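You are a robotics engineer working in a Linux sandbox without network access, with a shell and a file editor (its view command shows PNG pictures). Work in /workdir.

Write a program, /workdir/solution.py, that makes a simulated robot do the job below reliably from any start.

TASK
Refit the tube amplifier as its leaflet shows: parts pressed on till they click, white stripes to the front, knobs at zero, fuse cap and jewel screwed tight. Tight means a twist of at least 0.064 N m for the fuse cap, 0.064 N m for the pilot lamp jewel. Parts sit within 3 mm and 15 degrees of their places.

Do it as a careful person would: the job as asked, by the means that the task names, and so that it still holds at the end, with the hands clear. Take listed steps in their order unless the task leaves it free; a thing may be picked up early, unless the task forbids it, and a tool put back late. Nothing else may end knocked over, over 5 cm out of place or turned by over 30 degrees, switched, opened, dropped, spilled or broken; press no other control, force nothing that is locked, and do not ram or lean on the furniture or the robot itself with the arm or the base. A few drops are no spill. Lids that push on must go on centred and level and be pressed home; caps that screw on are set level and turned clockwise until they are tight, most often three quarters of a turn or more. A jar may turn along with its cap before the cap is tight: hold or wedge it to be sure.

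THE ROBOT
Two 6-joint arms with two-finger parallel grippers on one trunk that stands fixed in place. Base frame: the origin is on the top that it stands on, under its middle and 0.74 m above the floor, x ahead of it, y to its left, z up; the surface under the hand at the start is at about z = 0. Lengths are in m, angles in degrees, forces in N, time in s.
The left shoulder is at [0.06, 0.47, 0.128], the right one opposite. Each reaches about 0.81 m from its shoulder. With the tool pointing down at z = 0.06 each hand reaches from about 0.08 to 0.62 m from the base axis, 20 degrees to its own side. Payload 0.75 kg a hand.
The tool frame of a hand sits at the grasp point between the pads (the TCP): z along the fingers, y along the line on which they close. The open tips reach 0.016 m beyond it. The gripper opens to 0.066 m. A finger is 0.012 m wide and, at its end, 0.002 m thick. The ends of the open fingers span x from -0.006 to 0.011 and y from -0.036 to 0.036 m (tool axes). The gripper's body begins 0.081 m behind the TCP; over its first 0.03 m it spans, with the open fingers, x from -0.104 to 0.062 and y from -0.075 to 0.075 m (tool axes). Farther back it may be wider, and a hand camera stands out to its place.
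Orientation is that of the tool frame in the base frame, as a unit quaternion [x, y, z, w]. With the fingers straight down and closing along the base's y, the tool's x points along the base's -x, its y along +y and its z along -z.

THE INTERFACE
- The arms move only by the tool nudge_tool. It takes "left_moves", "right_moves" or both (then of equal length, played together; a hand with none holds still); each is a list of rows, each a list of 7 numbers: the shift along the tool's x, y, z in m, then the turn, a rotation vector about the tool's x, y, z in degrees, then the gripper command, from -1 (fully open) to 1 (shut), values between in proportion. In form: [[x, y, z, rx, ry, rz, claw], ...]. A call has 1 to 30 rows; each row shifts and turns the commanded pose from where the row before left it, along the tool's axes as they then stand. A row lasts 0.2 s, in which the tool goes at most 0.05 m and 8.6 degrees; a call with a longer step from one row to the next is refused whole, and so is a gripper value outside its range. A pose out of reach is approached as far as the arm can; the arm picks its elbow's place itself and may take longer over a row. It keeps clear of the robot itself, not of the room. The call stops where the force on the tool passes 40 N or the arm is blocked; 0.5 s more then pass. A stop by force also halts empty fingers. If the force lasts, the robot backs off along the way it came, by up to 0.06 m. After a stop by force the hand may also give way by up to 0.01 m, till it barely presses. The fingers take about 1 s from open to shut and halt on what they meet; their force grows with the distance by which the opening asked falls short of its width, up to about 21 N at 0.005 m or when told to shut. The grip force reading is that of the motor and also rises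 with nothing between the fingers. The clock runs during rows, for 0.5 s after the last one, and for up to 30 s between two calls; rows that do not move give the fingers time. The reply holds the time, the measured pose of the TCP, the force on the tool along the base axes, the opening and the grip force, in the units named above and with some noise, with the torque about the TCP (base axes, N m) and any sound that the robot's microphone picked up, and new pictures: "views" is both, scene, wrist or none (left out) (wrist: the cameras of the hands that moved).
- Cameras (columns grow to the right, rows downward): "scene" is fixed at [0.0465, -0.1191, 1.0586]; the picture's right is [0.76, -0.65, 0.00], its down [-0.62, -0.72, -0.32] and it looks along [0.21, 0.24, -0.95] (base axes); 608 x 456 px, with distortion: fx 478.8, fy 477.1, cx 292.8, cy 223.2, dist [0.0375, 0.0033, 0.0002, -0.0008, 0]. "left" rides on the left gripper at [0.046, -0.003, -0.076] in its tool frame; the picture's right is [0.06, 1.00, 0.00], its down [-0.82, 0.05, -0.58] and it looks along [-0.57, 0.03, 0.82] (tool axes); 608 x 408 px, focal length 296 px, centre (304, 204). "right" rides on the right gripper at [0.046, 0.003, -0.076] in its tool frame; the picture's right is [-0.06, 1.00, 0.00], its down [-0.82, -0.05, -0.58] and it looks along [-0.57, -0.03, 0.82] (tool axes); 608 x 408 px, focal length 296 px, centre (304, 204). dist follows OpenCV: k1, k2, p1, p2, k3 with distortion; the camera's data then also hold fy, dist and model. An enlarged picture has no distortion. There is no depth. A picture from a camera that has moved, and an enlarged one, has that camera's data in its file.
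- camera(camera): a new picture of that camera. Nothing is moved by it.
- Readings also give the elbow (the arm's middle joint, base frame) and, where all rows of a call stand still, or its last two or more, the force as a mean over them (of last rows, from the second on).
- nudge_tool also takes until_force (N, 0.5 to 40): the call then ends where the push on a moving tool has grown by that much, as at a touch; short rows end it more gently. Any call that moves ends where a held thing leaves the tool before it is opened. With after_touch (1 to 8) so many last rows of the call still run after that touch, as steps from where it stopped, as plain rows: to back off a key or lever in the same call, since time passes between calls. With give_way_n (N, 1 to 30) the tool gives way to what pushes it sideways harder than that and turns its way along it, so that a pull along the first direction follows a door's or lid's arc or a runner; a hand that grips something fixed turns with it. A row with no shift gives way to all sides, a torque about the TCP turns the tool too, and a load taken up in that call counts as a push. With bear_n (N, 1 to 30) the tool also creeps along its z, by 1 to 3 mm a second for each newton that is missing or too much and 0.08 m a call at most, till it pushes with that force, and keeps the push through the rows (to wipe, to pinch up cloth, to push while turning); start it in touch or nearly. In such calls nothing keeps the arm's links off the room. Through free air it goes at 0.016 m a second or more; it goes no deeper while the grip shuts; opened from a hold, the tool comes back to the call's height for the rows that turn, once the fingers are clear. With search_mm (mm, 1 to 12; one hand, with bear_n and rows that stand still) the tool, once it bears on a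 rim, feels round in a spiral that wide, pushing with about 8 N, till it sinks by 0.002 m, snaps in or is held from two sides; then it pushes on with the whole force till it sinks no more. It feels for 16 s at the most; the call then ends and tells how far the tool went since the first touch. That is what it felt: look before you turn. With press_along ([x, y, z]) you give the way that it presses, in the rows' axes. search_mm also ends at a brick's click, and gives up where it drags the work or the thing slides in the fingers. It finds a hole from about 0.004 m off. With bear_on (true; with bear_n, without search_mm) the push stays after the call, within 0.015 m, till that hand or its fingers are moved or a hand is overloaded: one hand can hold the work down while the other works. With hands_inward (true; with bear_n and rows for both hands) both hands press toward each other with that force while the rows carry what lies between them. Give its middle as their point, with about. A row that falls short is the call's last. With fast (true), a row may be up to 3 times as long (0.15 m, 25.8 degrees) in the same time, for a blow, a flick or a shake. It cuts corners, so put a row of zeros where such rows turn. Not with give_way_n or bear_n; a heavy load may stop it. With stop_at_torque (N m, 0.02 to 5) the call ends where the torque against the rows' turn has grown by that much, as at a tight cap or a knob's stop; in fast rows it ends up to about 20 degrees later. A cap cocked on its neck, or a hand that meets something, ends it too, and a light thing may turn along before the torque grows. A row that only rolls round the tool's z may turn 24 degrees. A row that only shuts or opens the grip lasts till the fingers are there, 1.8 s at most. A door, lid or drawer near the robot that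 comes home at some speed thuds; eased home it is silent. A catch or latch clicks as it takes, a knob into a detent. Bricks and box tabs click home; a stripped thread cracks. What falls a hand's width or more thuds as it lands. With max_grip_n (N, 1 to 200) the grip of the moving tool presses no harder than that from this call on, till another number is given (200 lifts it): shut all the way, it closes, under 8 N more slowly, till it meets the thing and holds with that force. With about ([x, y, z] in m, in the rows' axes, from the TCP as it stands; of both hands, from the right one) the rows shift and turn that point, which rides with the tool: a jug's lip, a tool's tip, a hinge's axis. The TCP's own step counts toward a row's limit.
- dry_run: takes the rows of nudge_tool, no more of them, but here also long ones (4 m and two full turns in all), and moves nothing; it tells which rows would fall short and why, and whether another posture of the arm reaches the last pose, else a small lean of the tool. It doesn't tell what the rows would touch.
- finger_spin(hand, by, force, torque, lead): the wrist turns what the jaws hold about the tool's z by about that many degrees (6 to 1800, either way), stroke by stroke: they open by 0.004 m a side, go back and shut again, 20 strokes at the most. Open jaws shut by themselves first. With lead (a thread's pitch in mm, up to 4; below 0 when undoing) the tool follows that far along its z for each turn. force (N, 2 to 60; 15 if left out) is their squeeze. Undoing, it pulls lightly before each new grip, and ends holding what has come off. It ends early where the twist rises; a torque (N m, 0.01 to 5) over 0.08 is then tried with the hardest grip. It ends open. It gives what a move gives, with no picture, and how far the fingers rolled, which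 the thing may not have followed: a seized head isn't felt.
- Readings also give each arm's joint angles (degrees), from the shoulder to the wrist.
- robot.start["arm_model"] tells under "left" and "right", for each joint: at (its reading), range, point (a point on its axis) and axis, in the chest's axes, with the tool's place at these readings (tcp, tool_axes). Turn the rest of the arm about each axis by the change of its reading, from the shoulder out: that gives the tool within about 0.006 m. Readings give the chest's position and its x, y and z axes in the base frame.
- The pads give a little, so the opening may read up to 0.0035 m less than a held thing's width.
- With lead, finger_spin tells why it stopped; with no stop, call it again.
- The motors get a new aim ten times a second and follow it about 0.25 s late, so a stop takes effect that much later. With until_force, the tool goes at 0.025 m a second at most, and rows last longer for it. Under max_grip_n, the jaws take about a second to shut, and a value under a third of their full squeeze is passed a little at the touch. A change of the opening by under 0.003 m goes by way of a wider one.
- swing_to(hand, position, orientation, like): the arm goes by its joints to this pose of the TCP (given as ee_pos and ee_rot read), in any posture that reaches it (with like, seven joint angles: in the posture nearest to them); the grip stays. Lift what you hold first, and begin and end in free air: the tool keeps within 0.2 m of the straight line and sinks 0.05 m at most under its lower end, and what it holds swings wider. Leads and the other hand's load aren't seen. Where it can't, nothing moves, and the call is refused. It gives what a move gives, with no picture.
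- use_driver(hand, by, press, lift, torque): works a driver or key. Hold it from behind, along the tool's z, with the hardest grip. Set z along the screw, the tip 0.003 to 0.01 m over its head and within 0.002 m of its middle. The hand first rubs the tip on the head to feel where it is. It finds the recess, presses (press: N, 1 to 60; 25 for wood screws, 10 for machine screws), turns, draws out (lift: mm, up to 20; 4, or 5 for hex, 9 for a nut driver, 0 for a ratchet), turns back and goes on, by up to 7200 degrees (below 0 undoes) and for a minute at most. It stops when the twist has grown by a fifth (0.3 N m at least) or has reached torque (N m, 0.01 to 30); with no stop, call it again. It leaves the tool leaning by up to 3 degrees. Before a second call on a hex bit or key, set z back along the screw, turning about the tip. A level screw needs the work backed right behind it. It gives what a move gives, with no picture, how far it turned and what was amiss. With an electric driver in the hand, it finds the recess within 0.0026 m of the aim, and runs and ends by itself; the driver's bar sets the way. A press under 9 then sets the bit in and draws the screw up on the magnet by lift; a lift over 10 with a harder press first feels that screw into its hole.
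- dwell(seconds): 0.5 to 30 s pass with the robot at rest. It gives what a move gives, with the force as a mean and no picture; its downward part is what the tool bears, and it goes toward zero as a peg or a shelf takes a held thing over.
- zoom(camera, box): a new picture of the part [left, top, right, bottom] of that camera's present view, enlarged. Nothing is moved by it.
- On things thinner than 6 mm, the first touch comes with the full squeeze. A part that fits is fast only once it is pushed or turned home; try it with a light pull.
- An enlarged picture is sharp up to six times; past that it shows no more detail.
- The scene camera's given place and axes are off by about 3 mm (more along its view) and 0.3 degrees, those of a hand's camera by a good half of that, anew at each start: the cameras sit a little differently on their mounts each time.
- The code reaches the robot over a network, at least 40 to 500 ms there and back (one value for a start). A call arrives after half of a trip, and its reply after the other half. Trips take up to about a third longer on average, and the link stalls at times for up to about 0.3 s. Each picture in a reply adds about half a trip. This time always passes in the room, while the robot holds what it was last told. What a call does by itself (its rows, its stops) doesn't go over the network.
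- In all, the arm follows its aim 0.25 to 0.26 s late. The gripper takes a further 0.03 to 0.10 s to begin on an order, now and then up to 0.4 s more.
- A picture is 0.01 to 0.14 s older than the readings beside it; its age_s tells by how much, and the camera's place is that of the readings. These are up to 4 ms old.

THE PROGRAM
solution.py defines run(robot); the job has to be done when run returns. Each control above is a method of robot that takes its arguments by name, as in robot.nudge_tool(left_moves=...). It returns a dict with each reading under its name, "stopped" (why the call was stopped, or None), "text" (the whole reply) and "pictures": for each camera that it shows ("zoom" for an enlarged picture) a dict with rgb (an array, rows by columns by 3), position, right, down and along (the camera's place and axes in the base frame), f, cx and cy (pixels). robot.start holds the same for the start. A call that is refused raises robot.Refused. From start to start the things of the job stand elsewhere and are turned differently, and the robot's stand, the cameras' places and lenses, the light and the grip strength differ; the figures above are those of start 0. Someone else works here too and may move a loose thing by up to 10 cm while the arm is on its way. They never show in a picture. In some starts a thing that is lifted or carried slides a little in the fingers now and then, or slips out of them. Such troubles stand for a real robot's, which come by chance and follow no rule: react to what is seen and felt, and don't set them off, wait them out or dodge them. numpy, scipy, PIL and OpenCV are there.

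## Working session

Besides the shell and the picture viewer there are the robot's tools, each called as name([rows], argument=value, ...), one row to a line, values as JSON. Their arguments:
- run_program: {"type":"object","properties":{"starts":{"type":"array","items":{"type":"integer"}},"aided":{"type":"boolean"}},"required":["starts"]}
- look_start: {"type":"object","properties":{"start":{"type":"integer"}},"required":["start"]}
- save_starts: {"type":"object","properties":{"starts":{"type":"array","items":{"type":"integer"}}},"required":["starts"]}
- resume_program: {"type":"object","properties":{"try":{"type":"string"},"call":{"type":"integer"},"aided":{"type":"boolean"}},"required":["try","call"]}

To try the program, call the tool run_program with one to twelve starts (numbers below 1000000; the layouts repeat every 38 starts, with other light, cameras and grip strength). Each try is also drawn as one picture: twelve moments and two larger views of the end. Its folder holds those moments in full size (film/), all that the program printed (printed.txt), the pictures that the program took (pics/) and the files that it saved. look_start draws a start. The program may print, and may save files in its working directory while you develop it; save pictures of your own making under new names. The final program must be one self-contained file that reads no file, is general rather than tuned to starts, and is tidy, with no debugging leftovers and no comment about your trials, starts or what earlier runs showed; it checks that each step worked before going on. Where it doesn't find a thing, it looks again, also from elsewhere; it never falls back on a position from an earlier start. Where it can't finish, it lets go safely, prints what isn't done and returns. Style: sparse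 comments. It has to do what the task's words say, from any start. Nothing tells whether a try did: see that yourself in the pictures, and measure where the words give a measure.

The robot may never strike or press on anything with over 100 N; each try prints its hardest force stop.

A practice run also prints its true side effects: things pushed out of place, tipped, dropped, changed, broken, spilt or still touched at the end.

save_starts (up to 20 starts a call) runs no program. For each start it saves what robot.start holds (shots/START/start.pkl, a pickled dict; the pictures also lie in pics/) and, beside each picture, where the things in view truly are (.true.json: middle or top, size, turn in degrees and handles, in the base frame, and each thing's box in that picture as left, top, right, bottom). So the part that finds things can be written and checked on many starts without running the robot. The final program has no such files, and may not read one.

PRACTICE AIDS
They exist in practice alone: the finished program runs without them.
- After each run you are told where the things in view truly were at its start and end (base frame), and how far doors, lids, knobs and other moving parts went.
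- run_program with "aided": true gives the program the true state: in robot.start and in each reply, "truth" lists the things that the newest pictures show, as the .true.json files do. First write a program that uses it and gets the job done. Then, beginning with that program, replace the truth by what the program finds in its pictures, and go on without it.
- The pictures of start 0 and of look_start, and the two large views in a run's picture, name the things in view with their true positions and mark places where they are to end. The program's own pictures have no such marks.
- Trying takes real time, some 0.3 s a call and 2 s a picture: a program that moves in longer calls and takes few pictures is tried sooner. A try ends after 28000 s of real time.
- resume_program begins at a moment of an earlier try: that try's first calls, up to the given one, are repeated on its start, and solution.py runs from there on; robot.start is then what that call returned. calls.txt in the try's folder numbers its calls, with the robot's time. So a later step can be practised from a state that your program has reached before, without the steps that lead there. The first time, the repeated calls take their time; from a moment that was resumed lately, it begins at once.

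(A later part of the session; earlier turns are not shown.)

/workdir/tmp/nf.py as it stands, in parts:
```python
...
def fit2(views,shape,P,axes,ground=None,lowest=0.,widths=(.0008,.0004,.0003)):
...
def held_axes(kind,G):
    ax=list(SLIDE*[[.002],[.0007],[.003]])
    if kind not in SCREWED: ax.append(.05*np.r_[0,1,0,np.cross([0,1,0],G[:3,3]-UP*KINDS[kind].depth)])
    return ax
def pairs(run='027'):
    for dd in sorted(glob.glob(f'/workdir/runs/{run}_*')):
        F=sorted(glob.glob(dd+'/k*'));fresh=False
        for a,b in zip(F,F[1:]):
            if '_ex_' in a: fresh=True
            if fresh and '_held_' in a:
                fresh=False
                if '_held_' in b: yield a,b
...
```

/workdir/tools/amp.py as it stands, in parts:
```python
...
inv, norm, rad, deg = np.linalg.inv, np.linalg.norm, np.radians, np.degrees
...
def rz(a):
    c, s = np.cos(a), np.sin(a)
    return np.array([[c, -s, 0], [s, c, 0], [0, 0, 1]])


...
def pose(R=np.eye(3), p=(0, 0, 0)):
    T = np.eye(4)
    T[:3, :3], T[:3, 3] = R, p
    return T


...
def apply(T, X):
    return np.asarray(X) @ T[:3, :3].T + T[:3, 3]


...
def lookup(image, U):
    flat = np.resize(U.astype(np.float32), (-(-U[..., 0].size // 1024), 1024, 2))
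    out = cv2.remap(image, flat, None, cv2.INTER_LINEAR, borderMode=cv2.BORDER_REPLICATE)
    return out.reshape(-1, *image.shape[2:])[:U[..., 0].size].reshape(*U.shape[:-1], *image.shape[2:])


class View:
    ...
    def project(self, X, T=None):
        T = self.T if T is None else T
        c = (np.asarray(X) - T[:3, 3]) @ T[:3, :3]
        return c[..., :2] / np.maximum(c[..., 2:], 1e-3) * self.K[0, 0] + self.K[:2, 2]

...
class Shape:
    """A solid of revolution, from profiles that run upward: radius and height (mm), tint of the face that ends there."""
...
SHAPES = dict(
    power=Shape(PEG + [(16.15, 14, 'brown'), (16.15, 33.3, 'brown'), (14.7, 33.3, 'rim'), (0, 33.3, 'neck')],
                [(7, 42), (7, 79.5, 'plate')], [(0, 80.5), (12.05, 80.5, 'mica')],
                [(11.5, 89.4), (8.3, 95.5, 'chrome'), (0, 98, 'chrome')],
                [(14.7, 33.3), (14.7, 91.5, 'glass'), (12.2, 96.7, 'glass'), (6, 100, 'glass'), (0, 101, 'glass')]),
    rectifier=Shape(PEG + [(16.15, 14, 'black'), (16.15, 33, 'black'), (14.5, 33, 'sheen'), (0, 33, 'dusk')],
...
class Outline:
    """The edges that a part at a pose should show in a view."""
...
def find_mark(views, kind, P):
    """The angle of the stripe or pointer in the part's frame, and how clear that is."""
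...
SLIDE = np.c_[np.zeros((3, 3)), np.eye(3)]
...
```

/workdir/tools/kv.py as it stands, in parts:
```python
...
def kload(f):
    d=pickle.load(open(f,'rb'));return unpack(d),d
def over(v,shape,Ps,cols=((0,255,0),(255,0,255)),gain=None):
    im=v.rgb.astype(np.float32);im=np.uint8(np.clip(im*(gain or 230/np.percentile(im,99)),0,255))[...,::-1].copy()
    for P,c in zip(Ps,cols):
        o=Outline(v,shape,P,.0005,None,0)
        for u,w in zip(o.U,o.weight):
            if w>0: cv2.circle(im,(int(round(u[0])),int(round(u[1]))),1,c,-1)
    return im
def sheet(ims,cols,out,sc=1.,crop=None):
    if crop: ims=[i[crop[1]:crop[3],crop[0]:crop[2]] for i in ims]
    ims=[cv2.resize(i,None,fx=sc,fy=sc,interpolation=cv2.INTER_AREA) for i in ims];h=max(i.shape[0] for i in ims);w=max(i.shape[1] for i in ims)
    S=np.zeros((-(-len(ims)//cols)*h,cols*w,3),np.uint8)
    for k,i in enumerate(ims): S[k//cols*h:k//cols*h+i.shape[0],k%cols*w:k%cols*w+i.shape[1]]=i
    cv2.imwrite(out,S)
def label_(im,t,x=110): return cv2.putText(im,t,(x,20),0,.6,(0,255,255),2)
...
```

View /workdir/runs/027_start78/film.png

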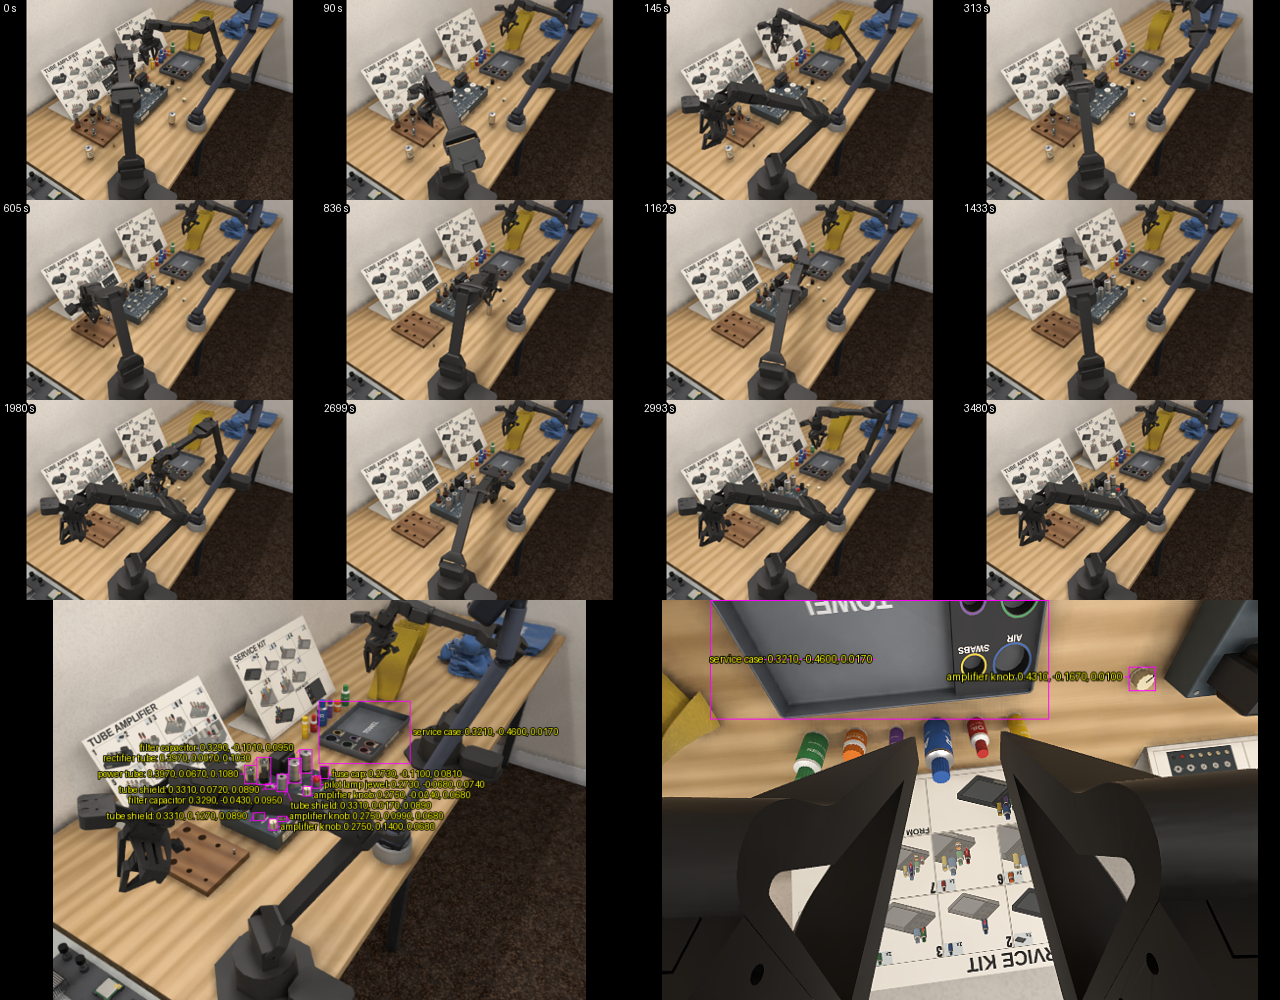

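```bash
cd /workdir; sed -n 1,140p runs/027_start78/dev.txt | cut -c1-170; head -30 runs/027_start78/calls.txt | cut -c1-200
```

```text
SURVEY k001 50 views; missing [] scores [0.6  0.59 0.68 0.63 0.6  0.67 0.67 0.66 0.65 0.62 0.68 0.67 0.63]
===== power 0 left cost 0.0 pitch 0 [0.49 0.35 0.01]  t 122
examine power [ 0.75  0.38 -0.12] score 0.42
mark power -5 (0.14) was (2.66)
grip power w 27.3 [-0.41 -0.31  0.33  1.19 -0.04  0.73]
pnp [-0.11 -0.19  0.03]
pnp [-0.27 -0.22 -0.  ]
refit [-0.   -1.56  0.   -2.04 -0.04 -1.51] score 0.21
mark in hand 100 (0.00)
hover [-0.23  0.19  0.37 -0.5   0.08 18.57]
plunge 0 short 7.1 
pnp [ 0.03 -0.39 -0.03]
pnp [-0.17 -0.19 -0.08]
refit [ 0.   -0.3  -0.   -0.44 -0.   -0.02] score 0.22
mark in hand -4 (0.04)
hover [ 0.14 -0.02 -0.14  0.2   0.28 17.26]
plunge 1 short 8.5 
hover [ 0.09  0.17  0.04 -0.21  0.43 17.8 ]
plunge 2 short 7.9 
hover [-0.03 -0.1   0.2   0.2  -0.26 19.41]
plunge 3 short 1.9 
press 0 2.6 
press 5 0.3 
press 10 -0.5 heard: snap
check power [ 0.26 -0.07 -1.25] score 0.31 mark -11 (0.19) heard: snap
===== power 1 left cost 0.9 pitch 0 [0.43 0.24 0.01]  t 270
examine power [0.82 0.83 0.26] score 0.46
mark power 132 (0.00) was (0.45)
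grip power w 27.3 [ 0.52  0.49 -0.19 -1.8   1.   -0.02]
pnp [-0.32 -0.31  0.11]
pnp [-0.13 -0.32  0.12]
refit [-0.   -0.14 -0.    0.21  0.25 -0.8 ] score 0.20
mark in hand -139 (0.00)
hover [ 0.34  0.04 -0.12 -0.51  0.48 17.61]
plunge 0 short -0.7 
press 0 0.3 
press 5 -0.6 heard: snap
check power [-0.22  0.05 -1.03] score 0.26 mark -139 (0.00) heard: snap
===== rectifier 0 left cost 0.8 pitch 8 [0.49 0.24 0.01]  t 320
examine rectifier [0.16 0.93 0.47] score 0.43
mark rectifier 129 (0.00) was (5.23)
grip rectifier w 34.3 [ 0.02  0.26  0.18 -1.33  0.18 -0.07]
pnp [ 0.36 -0.18 -0.41]
pnp [ 0.44 -0.2  -0.56]
refit [-0.   -1.24  0.   -2.25  0.29  0.96] score 0.18
mark in hand 129 (0.00)
hover [ 0.22 -0.09  0.28 -0.06  0.46 18.43]
plunge 0 short 6.0 
pnp [ 0.5  -0.25 -0.43]
pnp [ 0.42 -0.24 -0.34]
refit [ 0.   -0.14 -0.   -0.2   0.03 -0.16] score 0.19
mark in hand -86 (0.02)
hover [ 0.13 -0.2   0.1  -0.47  0.19 20.28]
plunge 1 short 0.8 
press 0 5.4 
press 5 4.1 
press 10 -0.8 heard: snap
check rectifier [ 0.81 -0.32  0.2 ] score 0.22 mark 129 (0.00) heard: snap
===== capacitor 0 right cost 0.2 pitch 0 [0.11 0.06 0.  ]  t 162
examine capacitor [0.48 0.64 1.19] score 0.38
mark capacitor -2 (1.76) was (0.52)
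grip capacitor w 33.5 [ 0.19 -0.42  0.34  0.02 -0.26 -1.19]
pnp [-0.22  0.08 -0.25]
pnp [-0.38  0.13 -0.39]
refit [-0.   -0.66  0.   -0.01 -0.09 -1.2 ] score 0.45
mark in hand -0 (4.58)
hover [-0.07 -0.38  0.18  0.12 -0.07 18.2 ]
plunge 0 short -0.1 
press 0 0.8 
press 5 -0.0 heard: snap
check capacitor [-0.66 -0.05  0.63] score 0.54 mark 1 (2.12) heard: snap
===== capacitor 1 left cost 1.8 pitch 8 [0.31 0.45 0.  ]  t 403
examine capacitor [-1.04 -0.93  0.69] score 0.47
mark capacitor -1 (0.22) was (2.71)
grip capacitor w 33.5 [-0.21  0.17  0.15  0.11 -0.69 -0.54]
pnp [ 0.38 -0.38  0.21]
pnp [ 0.41 -0.46 -0.09]
refit [-0.   -2.33  0.   -0.98  0.16 -1.13] score 0.41
mark in hand 6 (1.05)
hover [ 0.1   0.08  0.09  0.27  0.35 18.7 ]
plunge 0 short 0.1 
press 0 1.7 
press 5 3.2 
press 10 1.4 
press 15 0.3 heard: snap
check capacitor [ 0.62 -0.29 -0.06] score 0.39 mark -0 (0.69) heard: snap
===== preamp 0 left cost 1.3 pitch 8 [0.38 0.35 0.01]  t 505
examine preamp [-0.1   0.53 -0.02] score 0.51
grip preamp w 19.9 [-0.12  0.01  0.01  0.36  0.43  0.75]
pnp [ 0.38 -0.22  0.03]
pnp [ 0.12 -0.08 -0.04]
refit [-0.    0.17  0.    0.9   0.12 -1.58] score 0.44
hover [ 0.02  0.04 -0.   -0.45  0.15 20.22]
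plunge 0 short 1.4 
press 0 7.9 
press 5 7.9 
press 10 7.9 
press 15 7.8 
press 20 7.2 
pnp [ 0.31 -0.25 -0.22]
pnp [ 0.28 -0.33  0.01]
refit [-0.   -1.39 -0.   -1.72  0.25 -1.21] score 0.30
hover [-0.07  0.24  0.32  0.22  0.22 18.58]
plunge 1 short 1.0 
press 0 2.0 
press 5 1.5 
press 10 1.3 
press 15 1.1 
press 20 -1.3 heard: snap
check preamp [ 0.09 -0.33  0.81] score 0.40  heard: snap
===== preamp 1 left cost 0.7 pitch 0 [0.43 0.29 0.01]  t 591
examine preamp [-0.99  1.16 -0.04] score 0.50
grip preamp w 20.3 [ 0.09  0.27 -0.05 -1.34  0.38 -2.64]
pnp [ 0.02 -0.25 -0.23]
pnp [ 0.08 -0.21 -0.17]
refit [-0.    2.68 -0.   -1.62  0.65 -3.7 ] score 0.18
hover [-0.08  0.14  0.04 -0.04 -0.2  18.17]
plunge 0 short 5.1 
pnp [ 0.28 -0.4  -0.22]
pnp [ 0.18 -0.53 -0.15]
refit [-0.    1.69 -0.    0.71  0.12  0.95] score 0.18
hover [ 0.38  0.03 -0.1  -0.25  0.23 18.74]
plunge 1 short 3.8 
hover [-0.13 -0.32  0.17  0.45  0.13 20.33]
plunge 2 short 0.5 
press 0 2.2 heard: snap
check preamp [-0.1  -0.57 -0.73] score 0.26  heard: snap
===== preamp 2 left cost 0.7 pitch 0 [0.38 0.24 0.01]  t 664
examine preamp [-1.66  2.06  0.12] score 0.51
grip preamp w 19.9 [-0.02  0.72  0.6  -1.48  0.82 -0.41]
pnp [-0.03 -0.07  0.13]
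pnp [-0.34 -0.39 -0.15]
refit [-0.    0.16  0.    0.4   0.25 -0.93] score 0.40
hover [ 0.05 -0.15 -0.21 -0.13 -0.08 19.82]
plunge 0 short -0.7 
press 0 0.3 heard: snap
check preamp [ 0.32  0.02 -0.47] score 0.34  heard: snap
===== shield 0 left cost 1.9 pitch 8 [0.5  0.09 0.  ]  t 710
examine shield [-0.14 -0.28  0.49] score 0.62
grip shield w 27.7 [ 0.25 -0.21 -0.19 -0.65 -0.49 -0.26]
1 2.5 s nudge_tool
2 5.6 s nudge_tool
3 9.9 s nudge_tool
4 10.2 s camera
5 14.3 s nudge_tool
6 14.6 s camera
7 18.0 s nudge_tool
8 18.3 s camera
9 22.0 s nudge_tool
10 22.2 s camera
11 26.9 s nudge_tool
12 27.1 s camera
13 31.0 s nudge_tool
14 31.3 s camera
15 36.2 s nudge_tool
16 36.5 s camera
17 40.6 s nudge_tool
18 40.9 s camera
19 44.3 s nudge_tool
20 48.7 s nudge_tool
21 49.0 s camera
22 53.1 s nudge_tool
23 53.5 s camera
24 56.9 s nudge_tool
25 57.3 s camera
26 61.0 s nudge_tool
27 61.3 s camera
28 65.8 s nudge_tool
29 66.2 s camera
30 70.0 s nudge_tool
```

```bash
cd /workdir; for s in 76 78 79 80; do echo "# $s"; awk '/===== fuse/,/===== jewel/' runs/027_start$s/dev.txt | grep -v pnp | cut -c1-110 | head -24; done; ls runs/027_start*/k*fuse*
```

```text
# 76
===== fuse 0 left cost 0.2 pitch 0 [0.26 0.3  0.  ]  t 2600
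examine fuse [1.99 0.31 0.37] score 0.58
grip fuse w 5.0 [-0.12 -0.27  0.42  0.89 -0.66 -0.23]
refit [-0.    0.39 -0.   -1.42  0.31 -1.43] score 0.17
hover [-0.18 -0.49 -0.12  0.29  0.3  28.78]
plunge 0 short 8.5 
refit [-0.    1.45  0.    0.25 -0.17 -1.32] score 0.26
hover [-0.1  -0.36  0.02  0.09  0.38 23.  ]
plunge 1 short 7.2 
hover [-0.02 -0.01  0.15 -0.17 -0.31 24.87]
plunge 2 short 5.2 
hover [ 0.05 -0.12 -0.02 -0.56 -0.22 21.98]
plunge 3 short 0.9 
press 0 2.7 
check fuse [ 0.57 -0.5  -0.52] score 0.05  
===== jewel 0 right cost 8.3 pitch -8 [ 0.54 -0.09  0.  ] stage t 2469
# 78
===== fuse 0 left cost 4.1 pitch -16 [0.32 0.24 0.  ]  t 1216
examine fuse [ 0.43 -0.26  0.11] score 0.72
grip fuse w 5.1 [-0.28 -0.41  0.2   1.42 -0.95  0.51]
refit [-0.   -6.43 -0.   -4.69  0.29 -0.6 ] score 0.53
hover [-0.02 -0.1  -0.05  0.48  0.34 24.36]
plunge 0 short 3.5 
refit [-0.   -1.12  0.   -0.7  -0.01  0.26] score 0.48
hover [ 0.   -0.02 -0.15 -0.12 -0.41 21.07]
plunge 1 short 6.1 
hover [ 0.11 -0.07 -0.11  0.06  0.4  22.95]
plunge 2 short 3.9 
hover [ 0.34 -0.25 -0.02  0.24  0.42 22.98]
plunge 3 short 4.1 
hover [ 0.45  0.78 -0.49 -2.08  1.6  18.35]
plunge 4 short 8.5 
refit [-0.   -0.35 -0.   -0.27  0.07  0.34] score 0.58
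hover [ 0.44 -0.09 -0.16 -0.56  0.63 22.11]
plunge 5 short 4.2 
hover [-0.07 -0.03 -0.03 -0.13 -0.28 22.26]
plunge 6 short 3.9 
hover [ 0.11 -0.07 -0.13 -0.3   0.16 22.56]
plunge 7 short 3.6 
TROUBLE the fuse does not go in
refit [ 0.   -0.18 -0.   -0.28  0.03  0.31] score 0.50
# 79
===== fuse 0 left cost 4.6 pitch -16 [0.3  0.22 0.  ]  t 3275
examine fuse [-0.34  0.69  0.44] score 0.38
  !! t3295 stopped in row 6 (left hand): the force on the tool passed its limit at 45 N (the readings are from
TROUBLE stopped in row 6 (left hand): the force on the tool passed its limit at 45 N (the readings are from af
  !! t3296  stops so far: 1, the hardest at 45 N
  !! t3303  stops so far: 1, the hardest at 45 N
  !! t3307  stops so far: 1, the hardest at 45 N
  !! t3310  stops so far: 1, the hardest at 45 N
  !! t3313  stops so far: 1, the hardest at 45 N
  !! t3316  stops so far: 1, the hardest at 45 N
  !! t3319  stops so far: 1, the hardest at 45 N
  !! t3322  stops so far: 1, the hardest at 45 N
  !! t3325  stops so far: 1, the hardest at 45 N
  !! t3328  stops so far: 1, the hardest at 45 N
  !! t3332  stops so far: 1, the hardest at 45 N
  !! t3335  stops so far: 1, the hardest at 45 N
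  !! t3337  stops so far: 1, the hardest at 45 N
  !! t3340  stops so far: 1, the hardest at 45 N
  !! t3346  stops so far: 1, the hardest at 45 N
  !! t3350  stops so far: 1, the hardest at 45 N
  !! t3353  stops so far: 1, the hardest at 45 N
  !! t3356  stops so far: 1, the hardest at 45 N
  !! t3359  stops so far: 1, the hardest at 45 N
  !! t3362  stops so far: 1, the hardest at 45 N
# 80
===== fuse 0 left cost 4.1 pitch 16 [0.29 0.21 0.  ]  t 2502
examine fuse [0.95 0.9  0.27] score 0.50
grip fuse w 4.9 [-0.2  -0.04  0.11  0.74 -0.84  0.99]
refit [ 0.   -1.31  0.   -2.08  0.45  2.59] score 0.25
hover [ 0.07 -0.15  0.19  0.15 -0.07 21.21]
plunge 0 short 5.2 
refit [ 0.    0.5  -0.   -0.39  0.02  1.3 ] score 0.26
hover [ 0.62 -0.32 -0.12  2.34 -0.32 14.45]
plunge 1 short 7.0 
TROUBLE out of reach
refit [-0.    1.63 -0.    0.15  0.02 -0.05] score 0.36
set down short 4.6
SURVEY k121 34 views; missing ['rectifier', 'preamp', 'shield', 'fuse'] scores [0.7  0.7  0.68 0.67 0.66 0.66 
TROUBLE no fuse is seen
SURVEY k122 34 views; missing ['rectifier', 'preamp', 'shield', 'fuse'] scores [0.7  0.69 0.68 0.67 0.64 0.66 
TROUBLE no fuse is seen
SURVEY k123 34 views; missing ['rectifier', 'preamp', 'shield', 'fuse'] scores [0.7  0.7  0.68 0.67 0.65 0.67 
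===== jewel 0 right cost 12.3 pitch 16 [ 0.54 -0.12  0.  ] stage t 2834
runs/027_start76/k117_ex_fuse.pkl
runs/027_start76/k120_held_fuse.pkl
runs/027_start76/k121_held_fuse.pkl
runs/027_start76/k124_held_fuse.pkl
runs/027_start76/k125_held_fuse.pkl
runs/027_start76/k126_done_fuse.pkl
runs/027_start78/k100_ex_fuse.pkl
runs/027_start78/k103_held_fuse.pkl
runs/027_start78/k104_held_fuse.pkl
runs/027_start78/k107_held_fuse.pkl
runs/027_start78/k108_held_fuse.pkl
runs/027_start78/k111_held_fuse.pkl
runs/027_start78/k112_held_fuse.pkl
runs/027_start78/k113_held_fuse.pkl
runs/027_start79/k127_ex_fuse.pkl
runs/027_start79/k129_ex_fuse.pkl
runs/027_start79/k131_ex_fuse.pkl
runs/027_start80/k111_ex_fuse.pkl
runs/027_start80/k114_held_fuse.pkl
runs/027_start80/k115_held_fuse.pkl
runs/027_start80/k118_held_fuse.pkl
runs/027_start80/k119_held_fuse.pkl
runs/027_start80/k120_held_fuse.pkl
```

```bash
cd /workdir; cat > tmp/v1.py <<'E'
from nf import *
fs=['76/k117_ex','76/k121_held','76/k126_done','78/k100_ex','78/k104_held','78/k112_held','80/k115_held','80/k119_held']
ims=[]
for f in fs:
    v,d=kload(f'/workdir/runs/027_start{f}_fuse.pkl')
    ims.append(label_(over(v,SHAPES['fuse'],[]),f))
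sheet(ims,4,'tmp/a.png',1,crop=(130,0,480,408))
E
PYTHONPATH=tmp python tmp/v1.py
```

```text
Traceback (most recent call last):
  File "/workdir/tmp/v1.py", line 1, in <module>
    from nf import *
  File "/workdir/tmp/nf.py", line 2, in <module>
    from kv import *
  File "/workdir/tools/kv.py", line 2, in <module>
    from amp import *
  File "/workdir/tools/amp.py", line 4, in <module>
    import cv2
ModuleNotFoundError: No module named 'cv2'
```

View /workdir/tmp/a.png

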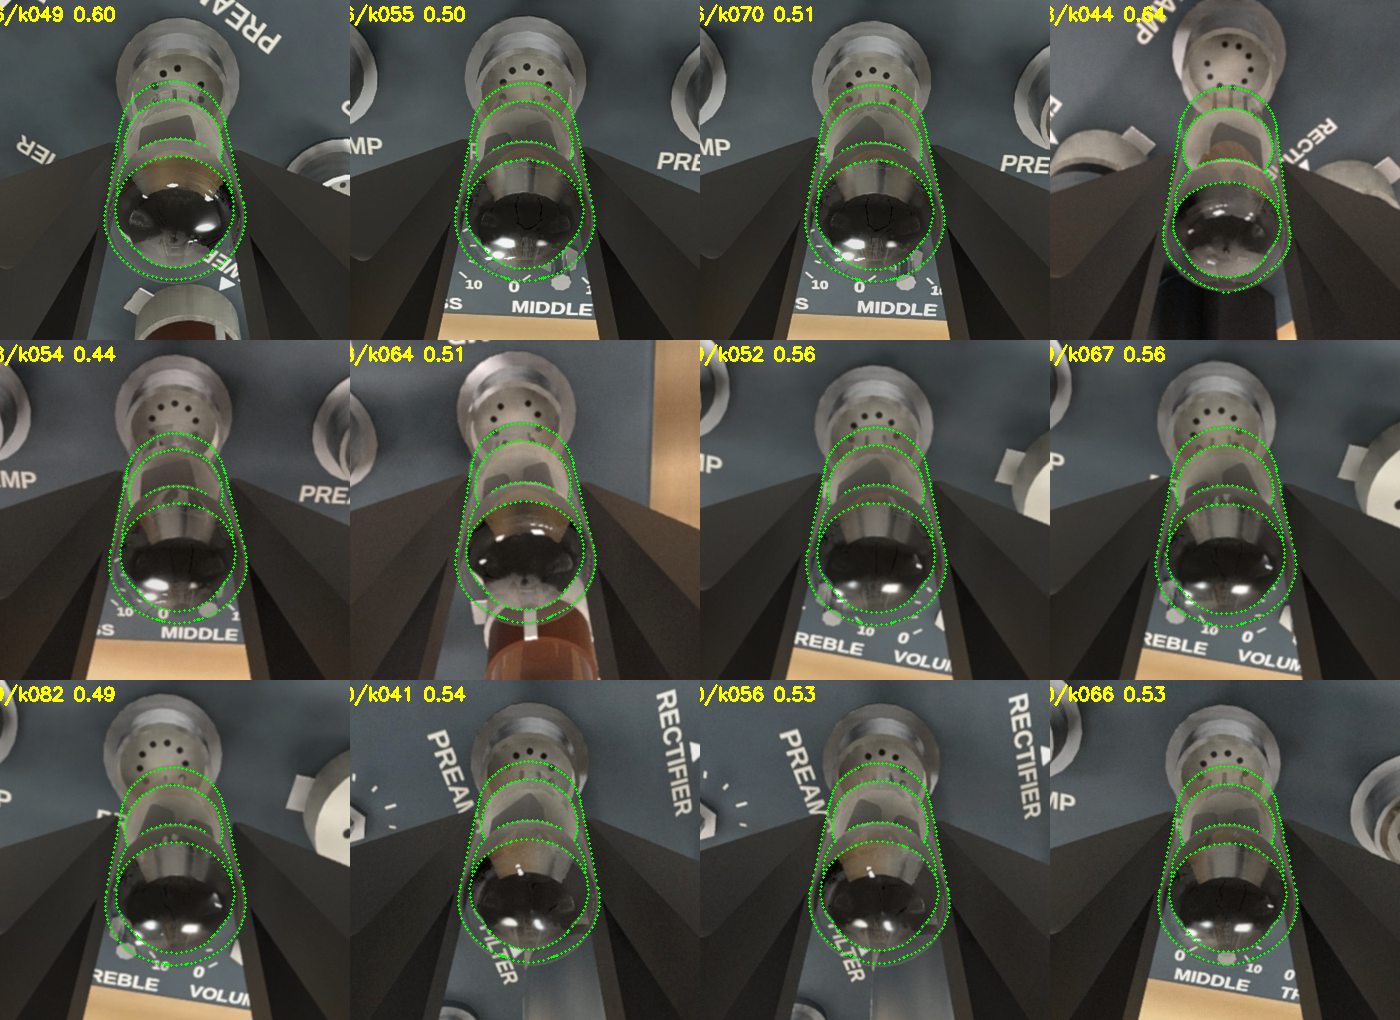

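```bash
cd /workdir; python tmp/v1.py
```

```text
(no output)
```

View /workdir/tmp/a.png

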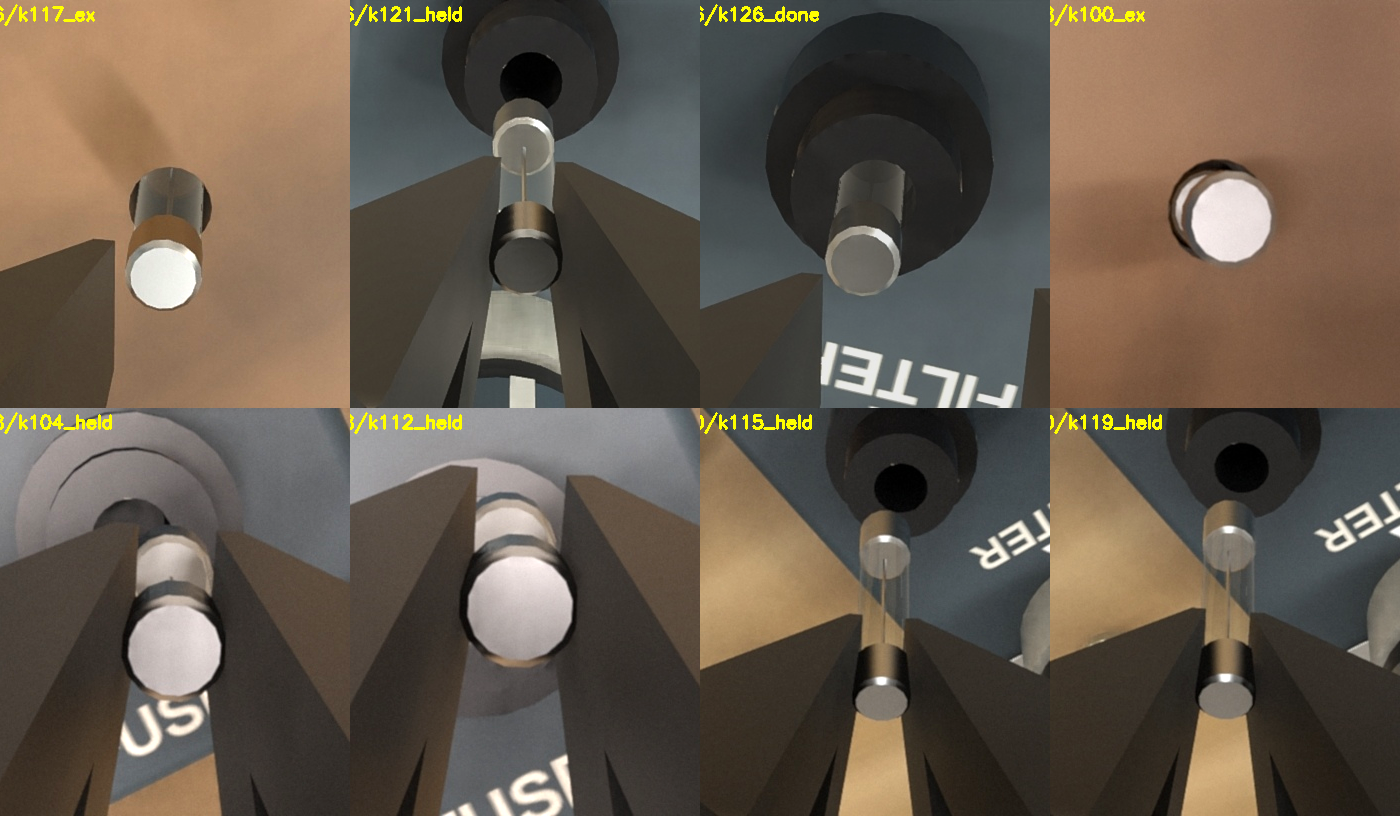

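```bash
cd /workdir; cat > tmp/v1.py <<'E'
from nf import *
ims=[]
P=[b for a,b in pairs() if 'knob' in b][::3][:6]+[b for a,b in pairs() if '_cap.' in b][:3]+[b for a,b in pairs() if 'jewel' in b][:3]
for f in P:
    v,d=kload(f);k=d['kind'];v.open[:]=1
    G,s=fit2([v],SHAPES[k],d['P0'],held_axes(k,d['P0']))
    im=over(v,SHAPES[k],[]);o=Outline(v,SHAPES[k],G,.0012,None,0)
    for u in o.U: im[int(u[1]):int(u[1])+2,int(u[0]):int(u[0])+2]=(0,255,0)
    ims.append(label_(im,f.split('start')[1][:7]+' %.2f p%.0f'%(s,deg(np.arcsin(G[0,2]))),140))
sheet(ims,4,'tmp/a.png',1,crop=(130,20,480,380))
E
python tmp/v1.py
```

```text
(no output)
```

View /workdir/tmp/a.png

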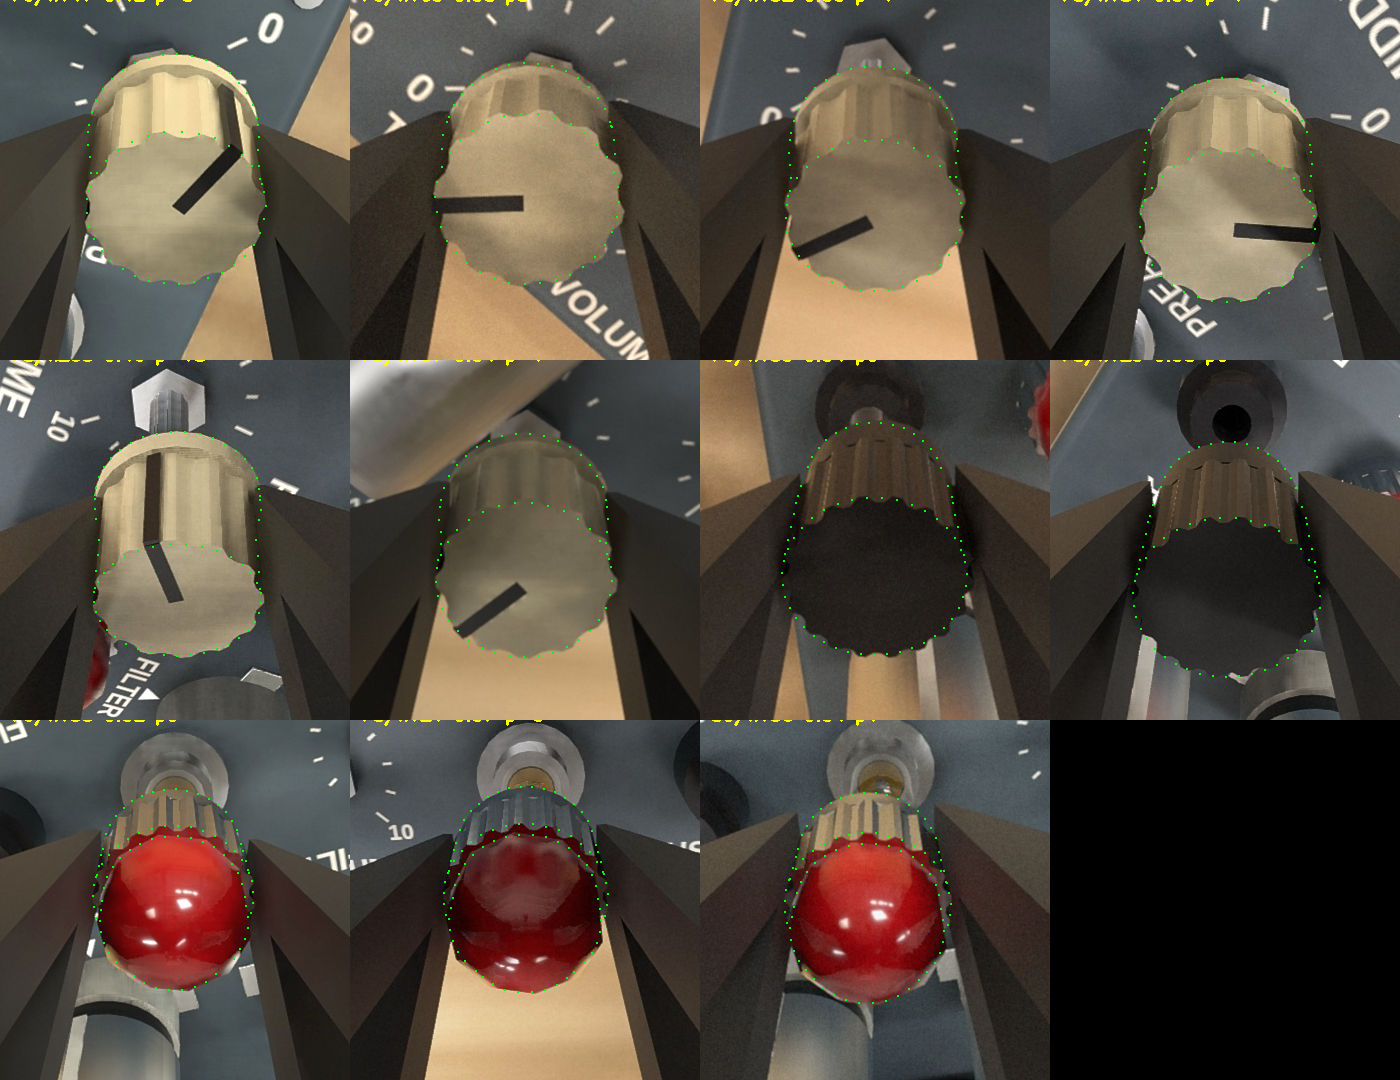

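```bash
cd /workdir; cat > tmp/v1.py <<'E'
from nf import *
ims=[]
P=[b for a,b in pairs() if 'knob' in b][::2][:8]+[b for a,b in pairs() if '_cap.' in b][:4]
for f in P:
    v,d=kload(f);k=d['kind'];v.open[:]=1
    G,s=fit2([v],SHAPES[k],d['P0'],held_axes(k,d['P0']))
    if k=='knob':
        m,c=find_mark([v],k,G);G=G@pose(rz(m))
    g=(np.arange(340)-169.5)/13
    X=np.stack(np.broadcast_arrays(g[None,:],-g[:,None],19.1 if k=='knob' else 27.5),-1)/1000
    im=lookup(over(v,SHAPES[k],[],gain=None if k=='knob' else 3),v.project(apply(G,X)))
    im=np.ascontiguousarray(im)
    for r in(10,11): cv2.circle(im,(170,170),int(r*13),(0,255,0),1)
    im[169:171,169:171]=(0,0,255)
    ims.append(im)
sheet(ims,4,'tmp/a.png',1)
E
python tmp/v1.py
```

```text
(no output)
```

View /workdir/tmp/a.png

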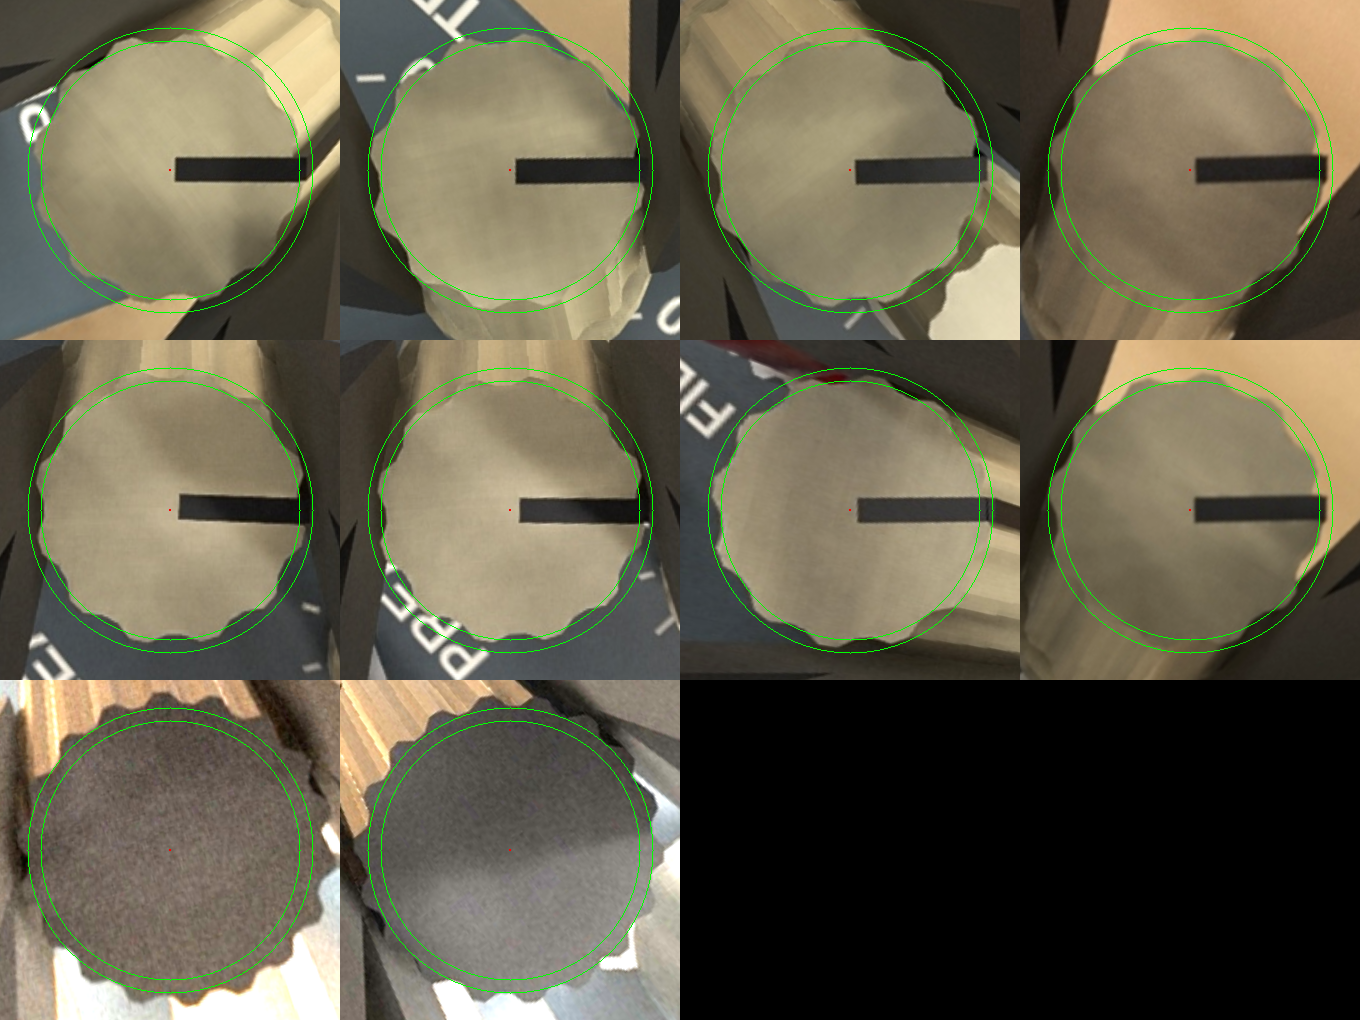

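```bash
cd /workdir; cat > tmp/v1.py <<'E'
from nf import *
ims=[];rows=[]
TOP=Shape([(10.15,19.09),(10.15,19.1,'shade'),(0,19.1,'cream')])
for f in [x for p in pairs() if 'knob' in p[0] for x in p[1:]]:
    v,d=kload(f);k=d['kind'];v.open[:]=1
    G,s=fit2([v],TOP,d['P0'],SLIDE*[[.002],[.0007],[.0015]])
    eye=apply(inv(G),v.T[:3,3]);a0=np.arctan2(eye[1],eye[0])
    a=a0+rad(np.linspace(-60,60,110));h=np.linspace(-4,12,160)[::-1]
    X=np.stack(np.broadcast_arrays(11.3*np.cos(a)[None],11.3*np.sin(a)[None],h[:,None]),-1)/1000
    im=np.ascontiguousarray(lookup(over(v,SHAPES[k],[]),v.project(apply(G,X))))
    for t in(0,2.3,5): im[int((12-t)*10),:12]=(0,255,0)
    cv2.putText(im,'%.0f %.1f'%(deg(np.arctan2(eye[0] and norm(eye[:2]),eye[2])),(G-d['P0'])[2,3]*1e3),(20,14),0,.45,(0,0,255),1)
    ims.append(im)
sheet(ims,8,'tmp/a.png',1.5)
E
python tmp/v1.py
```

```text
(no output)
```

View /workdir/tmp/a.png

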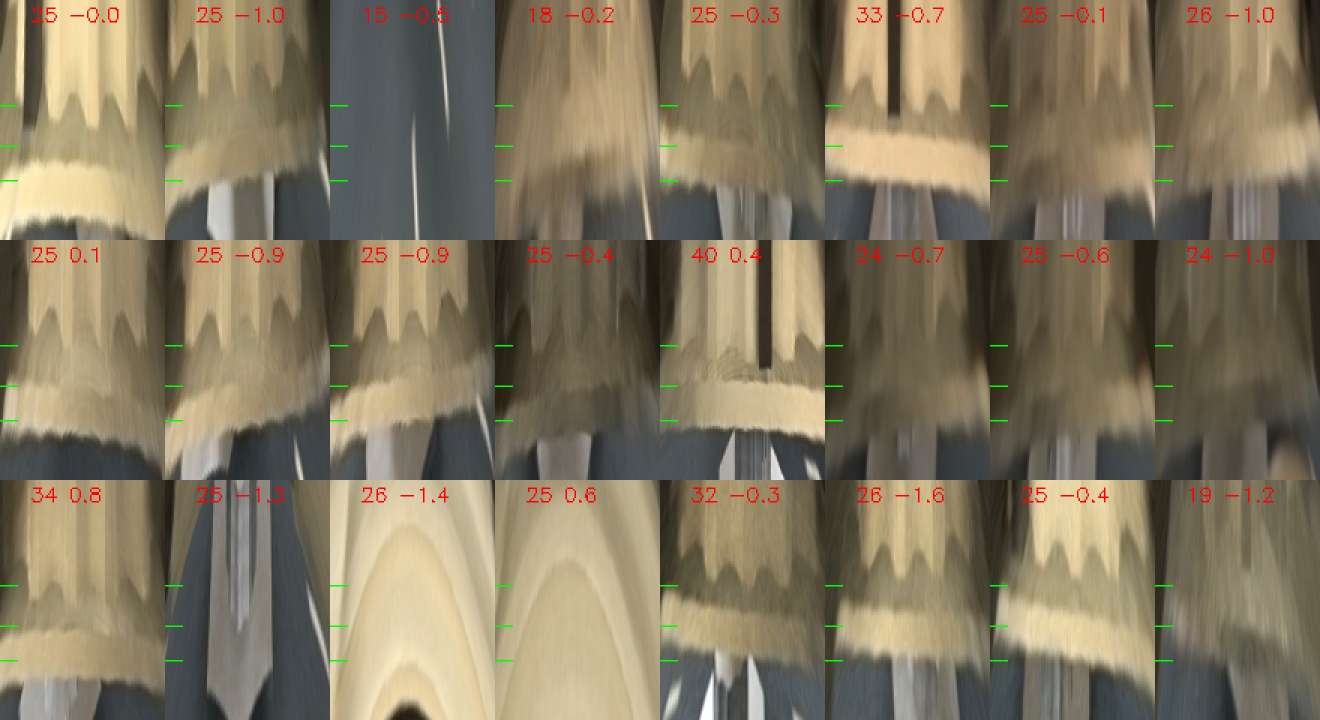

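```bash
cd /workdir; cat > tmp/v1.py <<'E'
from nf import *
ims=[]
P=[p for p in pairs() if 'knob' in p[0]]
for i in(2,17,18,19):
    for f in P[i]:
        v,d=kload(f);im=over(v,SHAPES['knob'],[d['P0']]);ims.append(label_(im,f.split('start')[1][:7],140))
sheet(ims,4,'tmp/a.png',.85,crop=(100,0,508,408))
E
python tmp/v1.py
```

```text
(no output)
```

View /workdir/tmp/a.png

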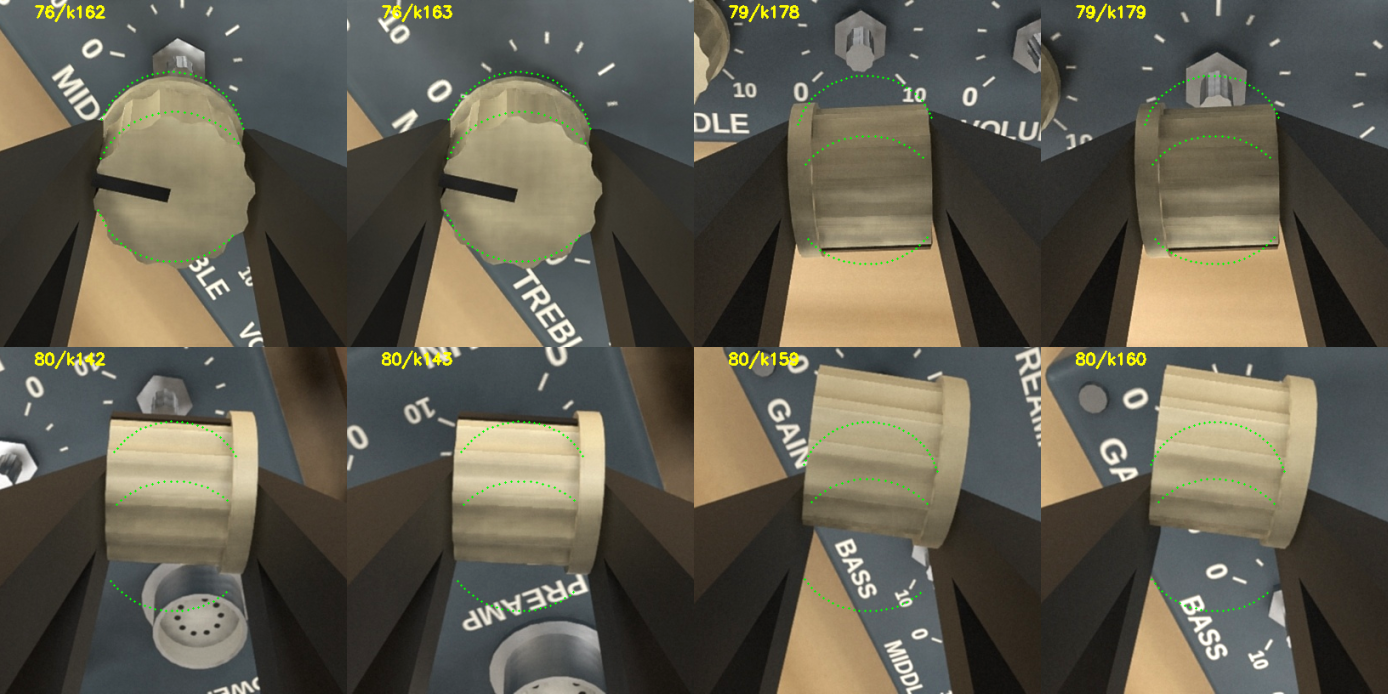

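```bash
cd /workdir; ls runs/027_start79/k17[3-7]* runs/027_start80/k1[345][0-9]*ex*; grep -A3 '===== knob' runs/027_start79/dev.txt | grep -v '!!\|--' | cut -c1-100 | tail -14;  grep -A3 '===== knob' runs/027_start80/dev.txt | grep -v '!!\|--' | cut -c1-100 | head -30; python tools/kv.py 4 .8 runs/027_start79/k175* runs/027_start80/k139* runs/027_start80/k156* runs/027_start76/k160*
```

```text
runs/027_start79/k173_held_knob.pkl
runs/027_start79/k174_done_knob.pkl
runs/027_start79/k175_ex_knob.pkl
runs/027_start79/k176_wide.pkl
runs/027_start79/k177_wide.pkl
runs/027_start80/k132_ex_cap.pkl
runs/027_start80/k133_ex_cap.pkl
runs/027_start80/k135_ex_cap.pkl
runs/027_start80/k137_ex_cap.pkl
runs/027_start80/k139_ex_knob.pkl
runs/027_start80/k154_ex_knob.pkl
runs/027_start80/k156_ex_knob.pkl
===== knob 0 right cost 4.7 pitch 0 [ 0.22 -0.2   0.  ] stage t 4397
examine knob [-0.64 -0.08  0.18] score 0.47
===== knob 0 left cost 1.0 pitch 0 [0.16 0.   0.  ]  t 4354
===== knob 0 left cost 1.0 pitch 0 [ 0.17 -0.    0.  ]  t 4621
===== knob 1 left cost 1.0 pitch 0 [ 0.18 -0.01  0.  ]  t 4803
===== knob 2 right cost 3.5 pitch 8 [ 0.42 -0.17  0.  ]  t 4847
===== knob 3 right cost 4.7 pitch 0 [ 0.35 -0.19  0.  ]  t 4981
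===== knob 0 left cost 2.0 pitch 0 [ 0.16 -0.06  0.  ]  t 3331
examine knob [ 0.9  -0.23 -0.7 ] score 0.51
mark knob 0 (1.53) was (1.64)
grip knob w 18.1 [ 0.15 -0.26 -0.18 -0.11  0.52 -1.19]
===== knob 0 left cost 1.0 pitch 0 [ 0.16 -0.05  0.  ]  t 3571
examine knob [-0.91  1.38 -0.06] score 0.24
TROUBLE the knob is not where it was seen
SURVEY k155 34 views; missing ['rectifier', 'preamp', 'shield', 'fuse'] scores [0.7  0.7  0.68 0.64 
===== knob 0 left cost 1.0 pitch 0 [ 0.16 -0.05  0.  ]  t 3678
examine knob [-0.86  1.01 -0.92] score 0.30
mark knob 137 (0.01) was (0.12)
grip knob w 18.4 [-0.38 -0.3  -0.26  1.21 -1.12  0.56]
===== knob 1 right cost 3.9 pitch 8 [ 0.47 -0.21  0.  ]  t 4018
examine knob [ 0.84  1.6  -2.51] score 0.52
mark knob 0 (0.99) was (2.08)
grip knob w 20.8 [ 0.45  0.22 -0.05  0.32  0.55  0.84]
===== knob 2 right cost 2.4 pitch 0 [ 0.27 -0.18  0.  ]  t 4110
examine knob [1.11 2.48 0.72] score 0.52
mark knob -2 (1.04) was (1.89)
grip knob w 19.2 [ 0.13 -0.41  0.33  0.73  0.55 -0.53]
===== knob 3 right cost 3.8 pitch -8 [ 0.2  -0.25  0.  ]  t 4163
examine knob [-0.53  3.9   0.41] score -0.09
TROUBLE the knob is not where it was seen
SURVEY k188 34 views; missing ['rectifier', 'preamp', 'shield', 'fuse'] scores [0.7  0.65 0.51 0.55]
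===== knob 3 right cost 3.5 pitch 0 [ 0.33 -0.2   0.  ]  t 4251
examine knob [ 2.6   2.22 -0.52] score 0.51
mark knob -1 (1.17) was (1.96)
grip knob w 20.0 [ 0.11  0.12  0.35 -0.19  1.15  0.47]
===== knob 4 right cost 3.6 pitch -8 [ 0.2  -0.25  0.  ]  t 4318
examine knob [2.59 3.06 0.92] score 0.46
```

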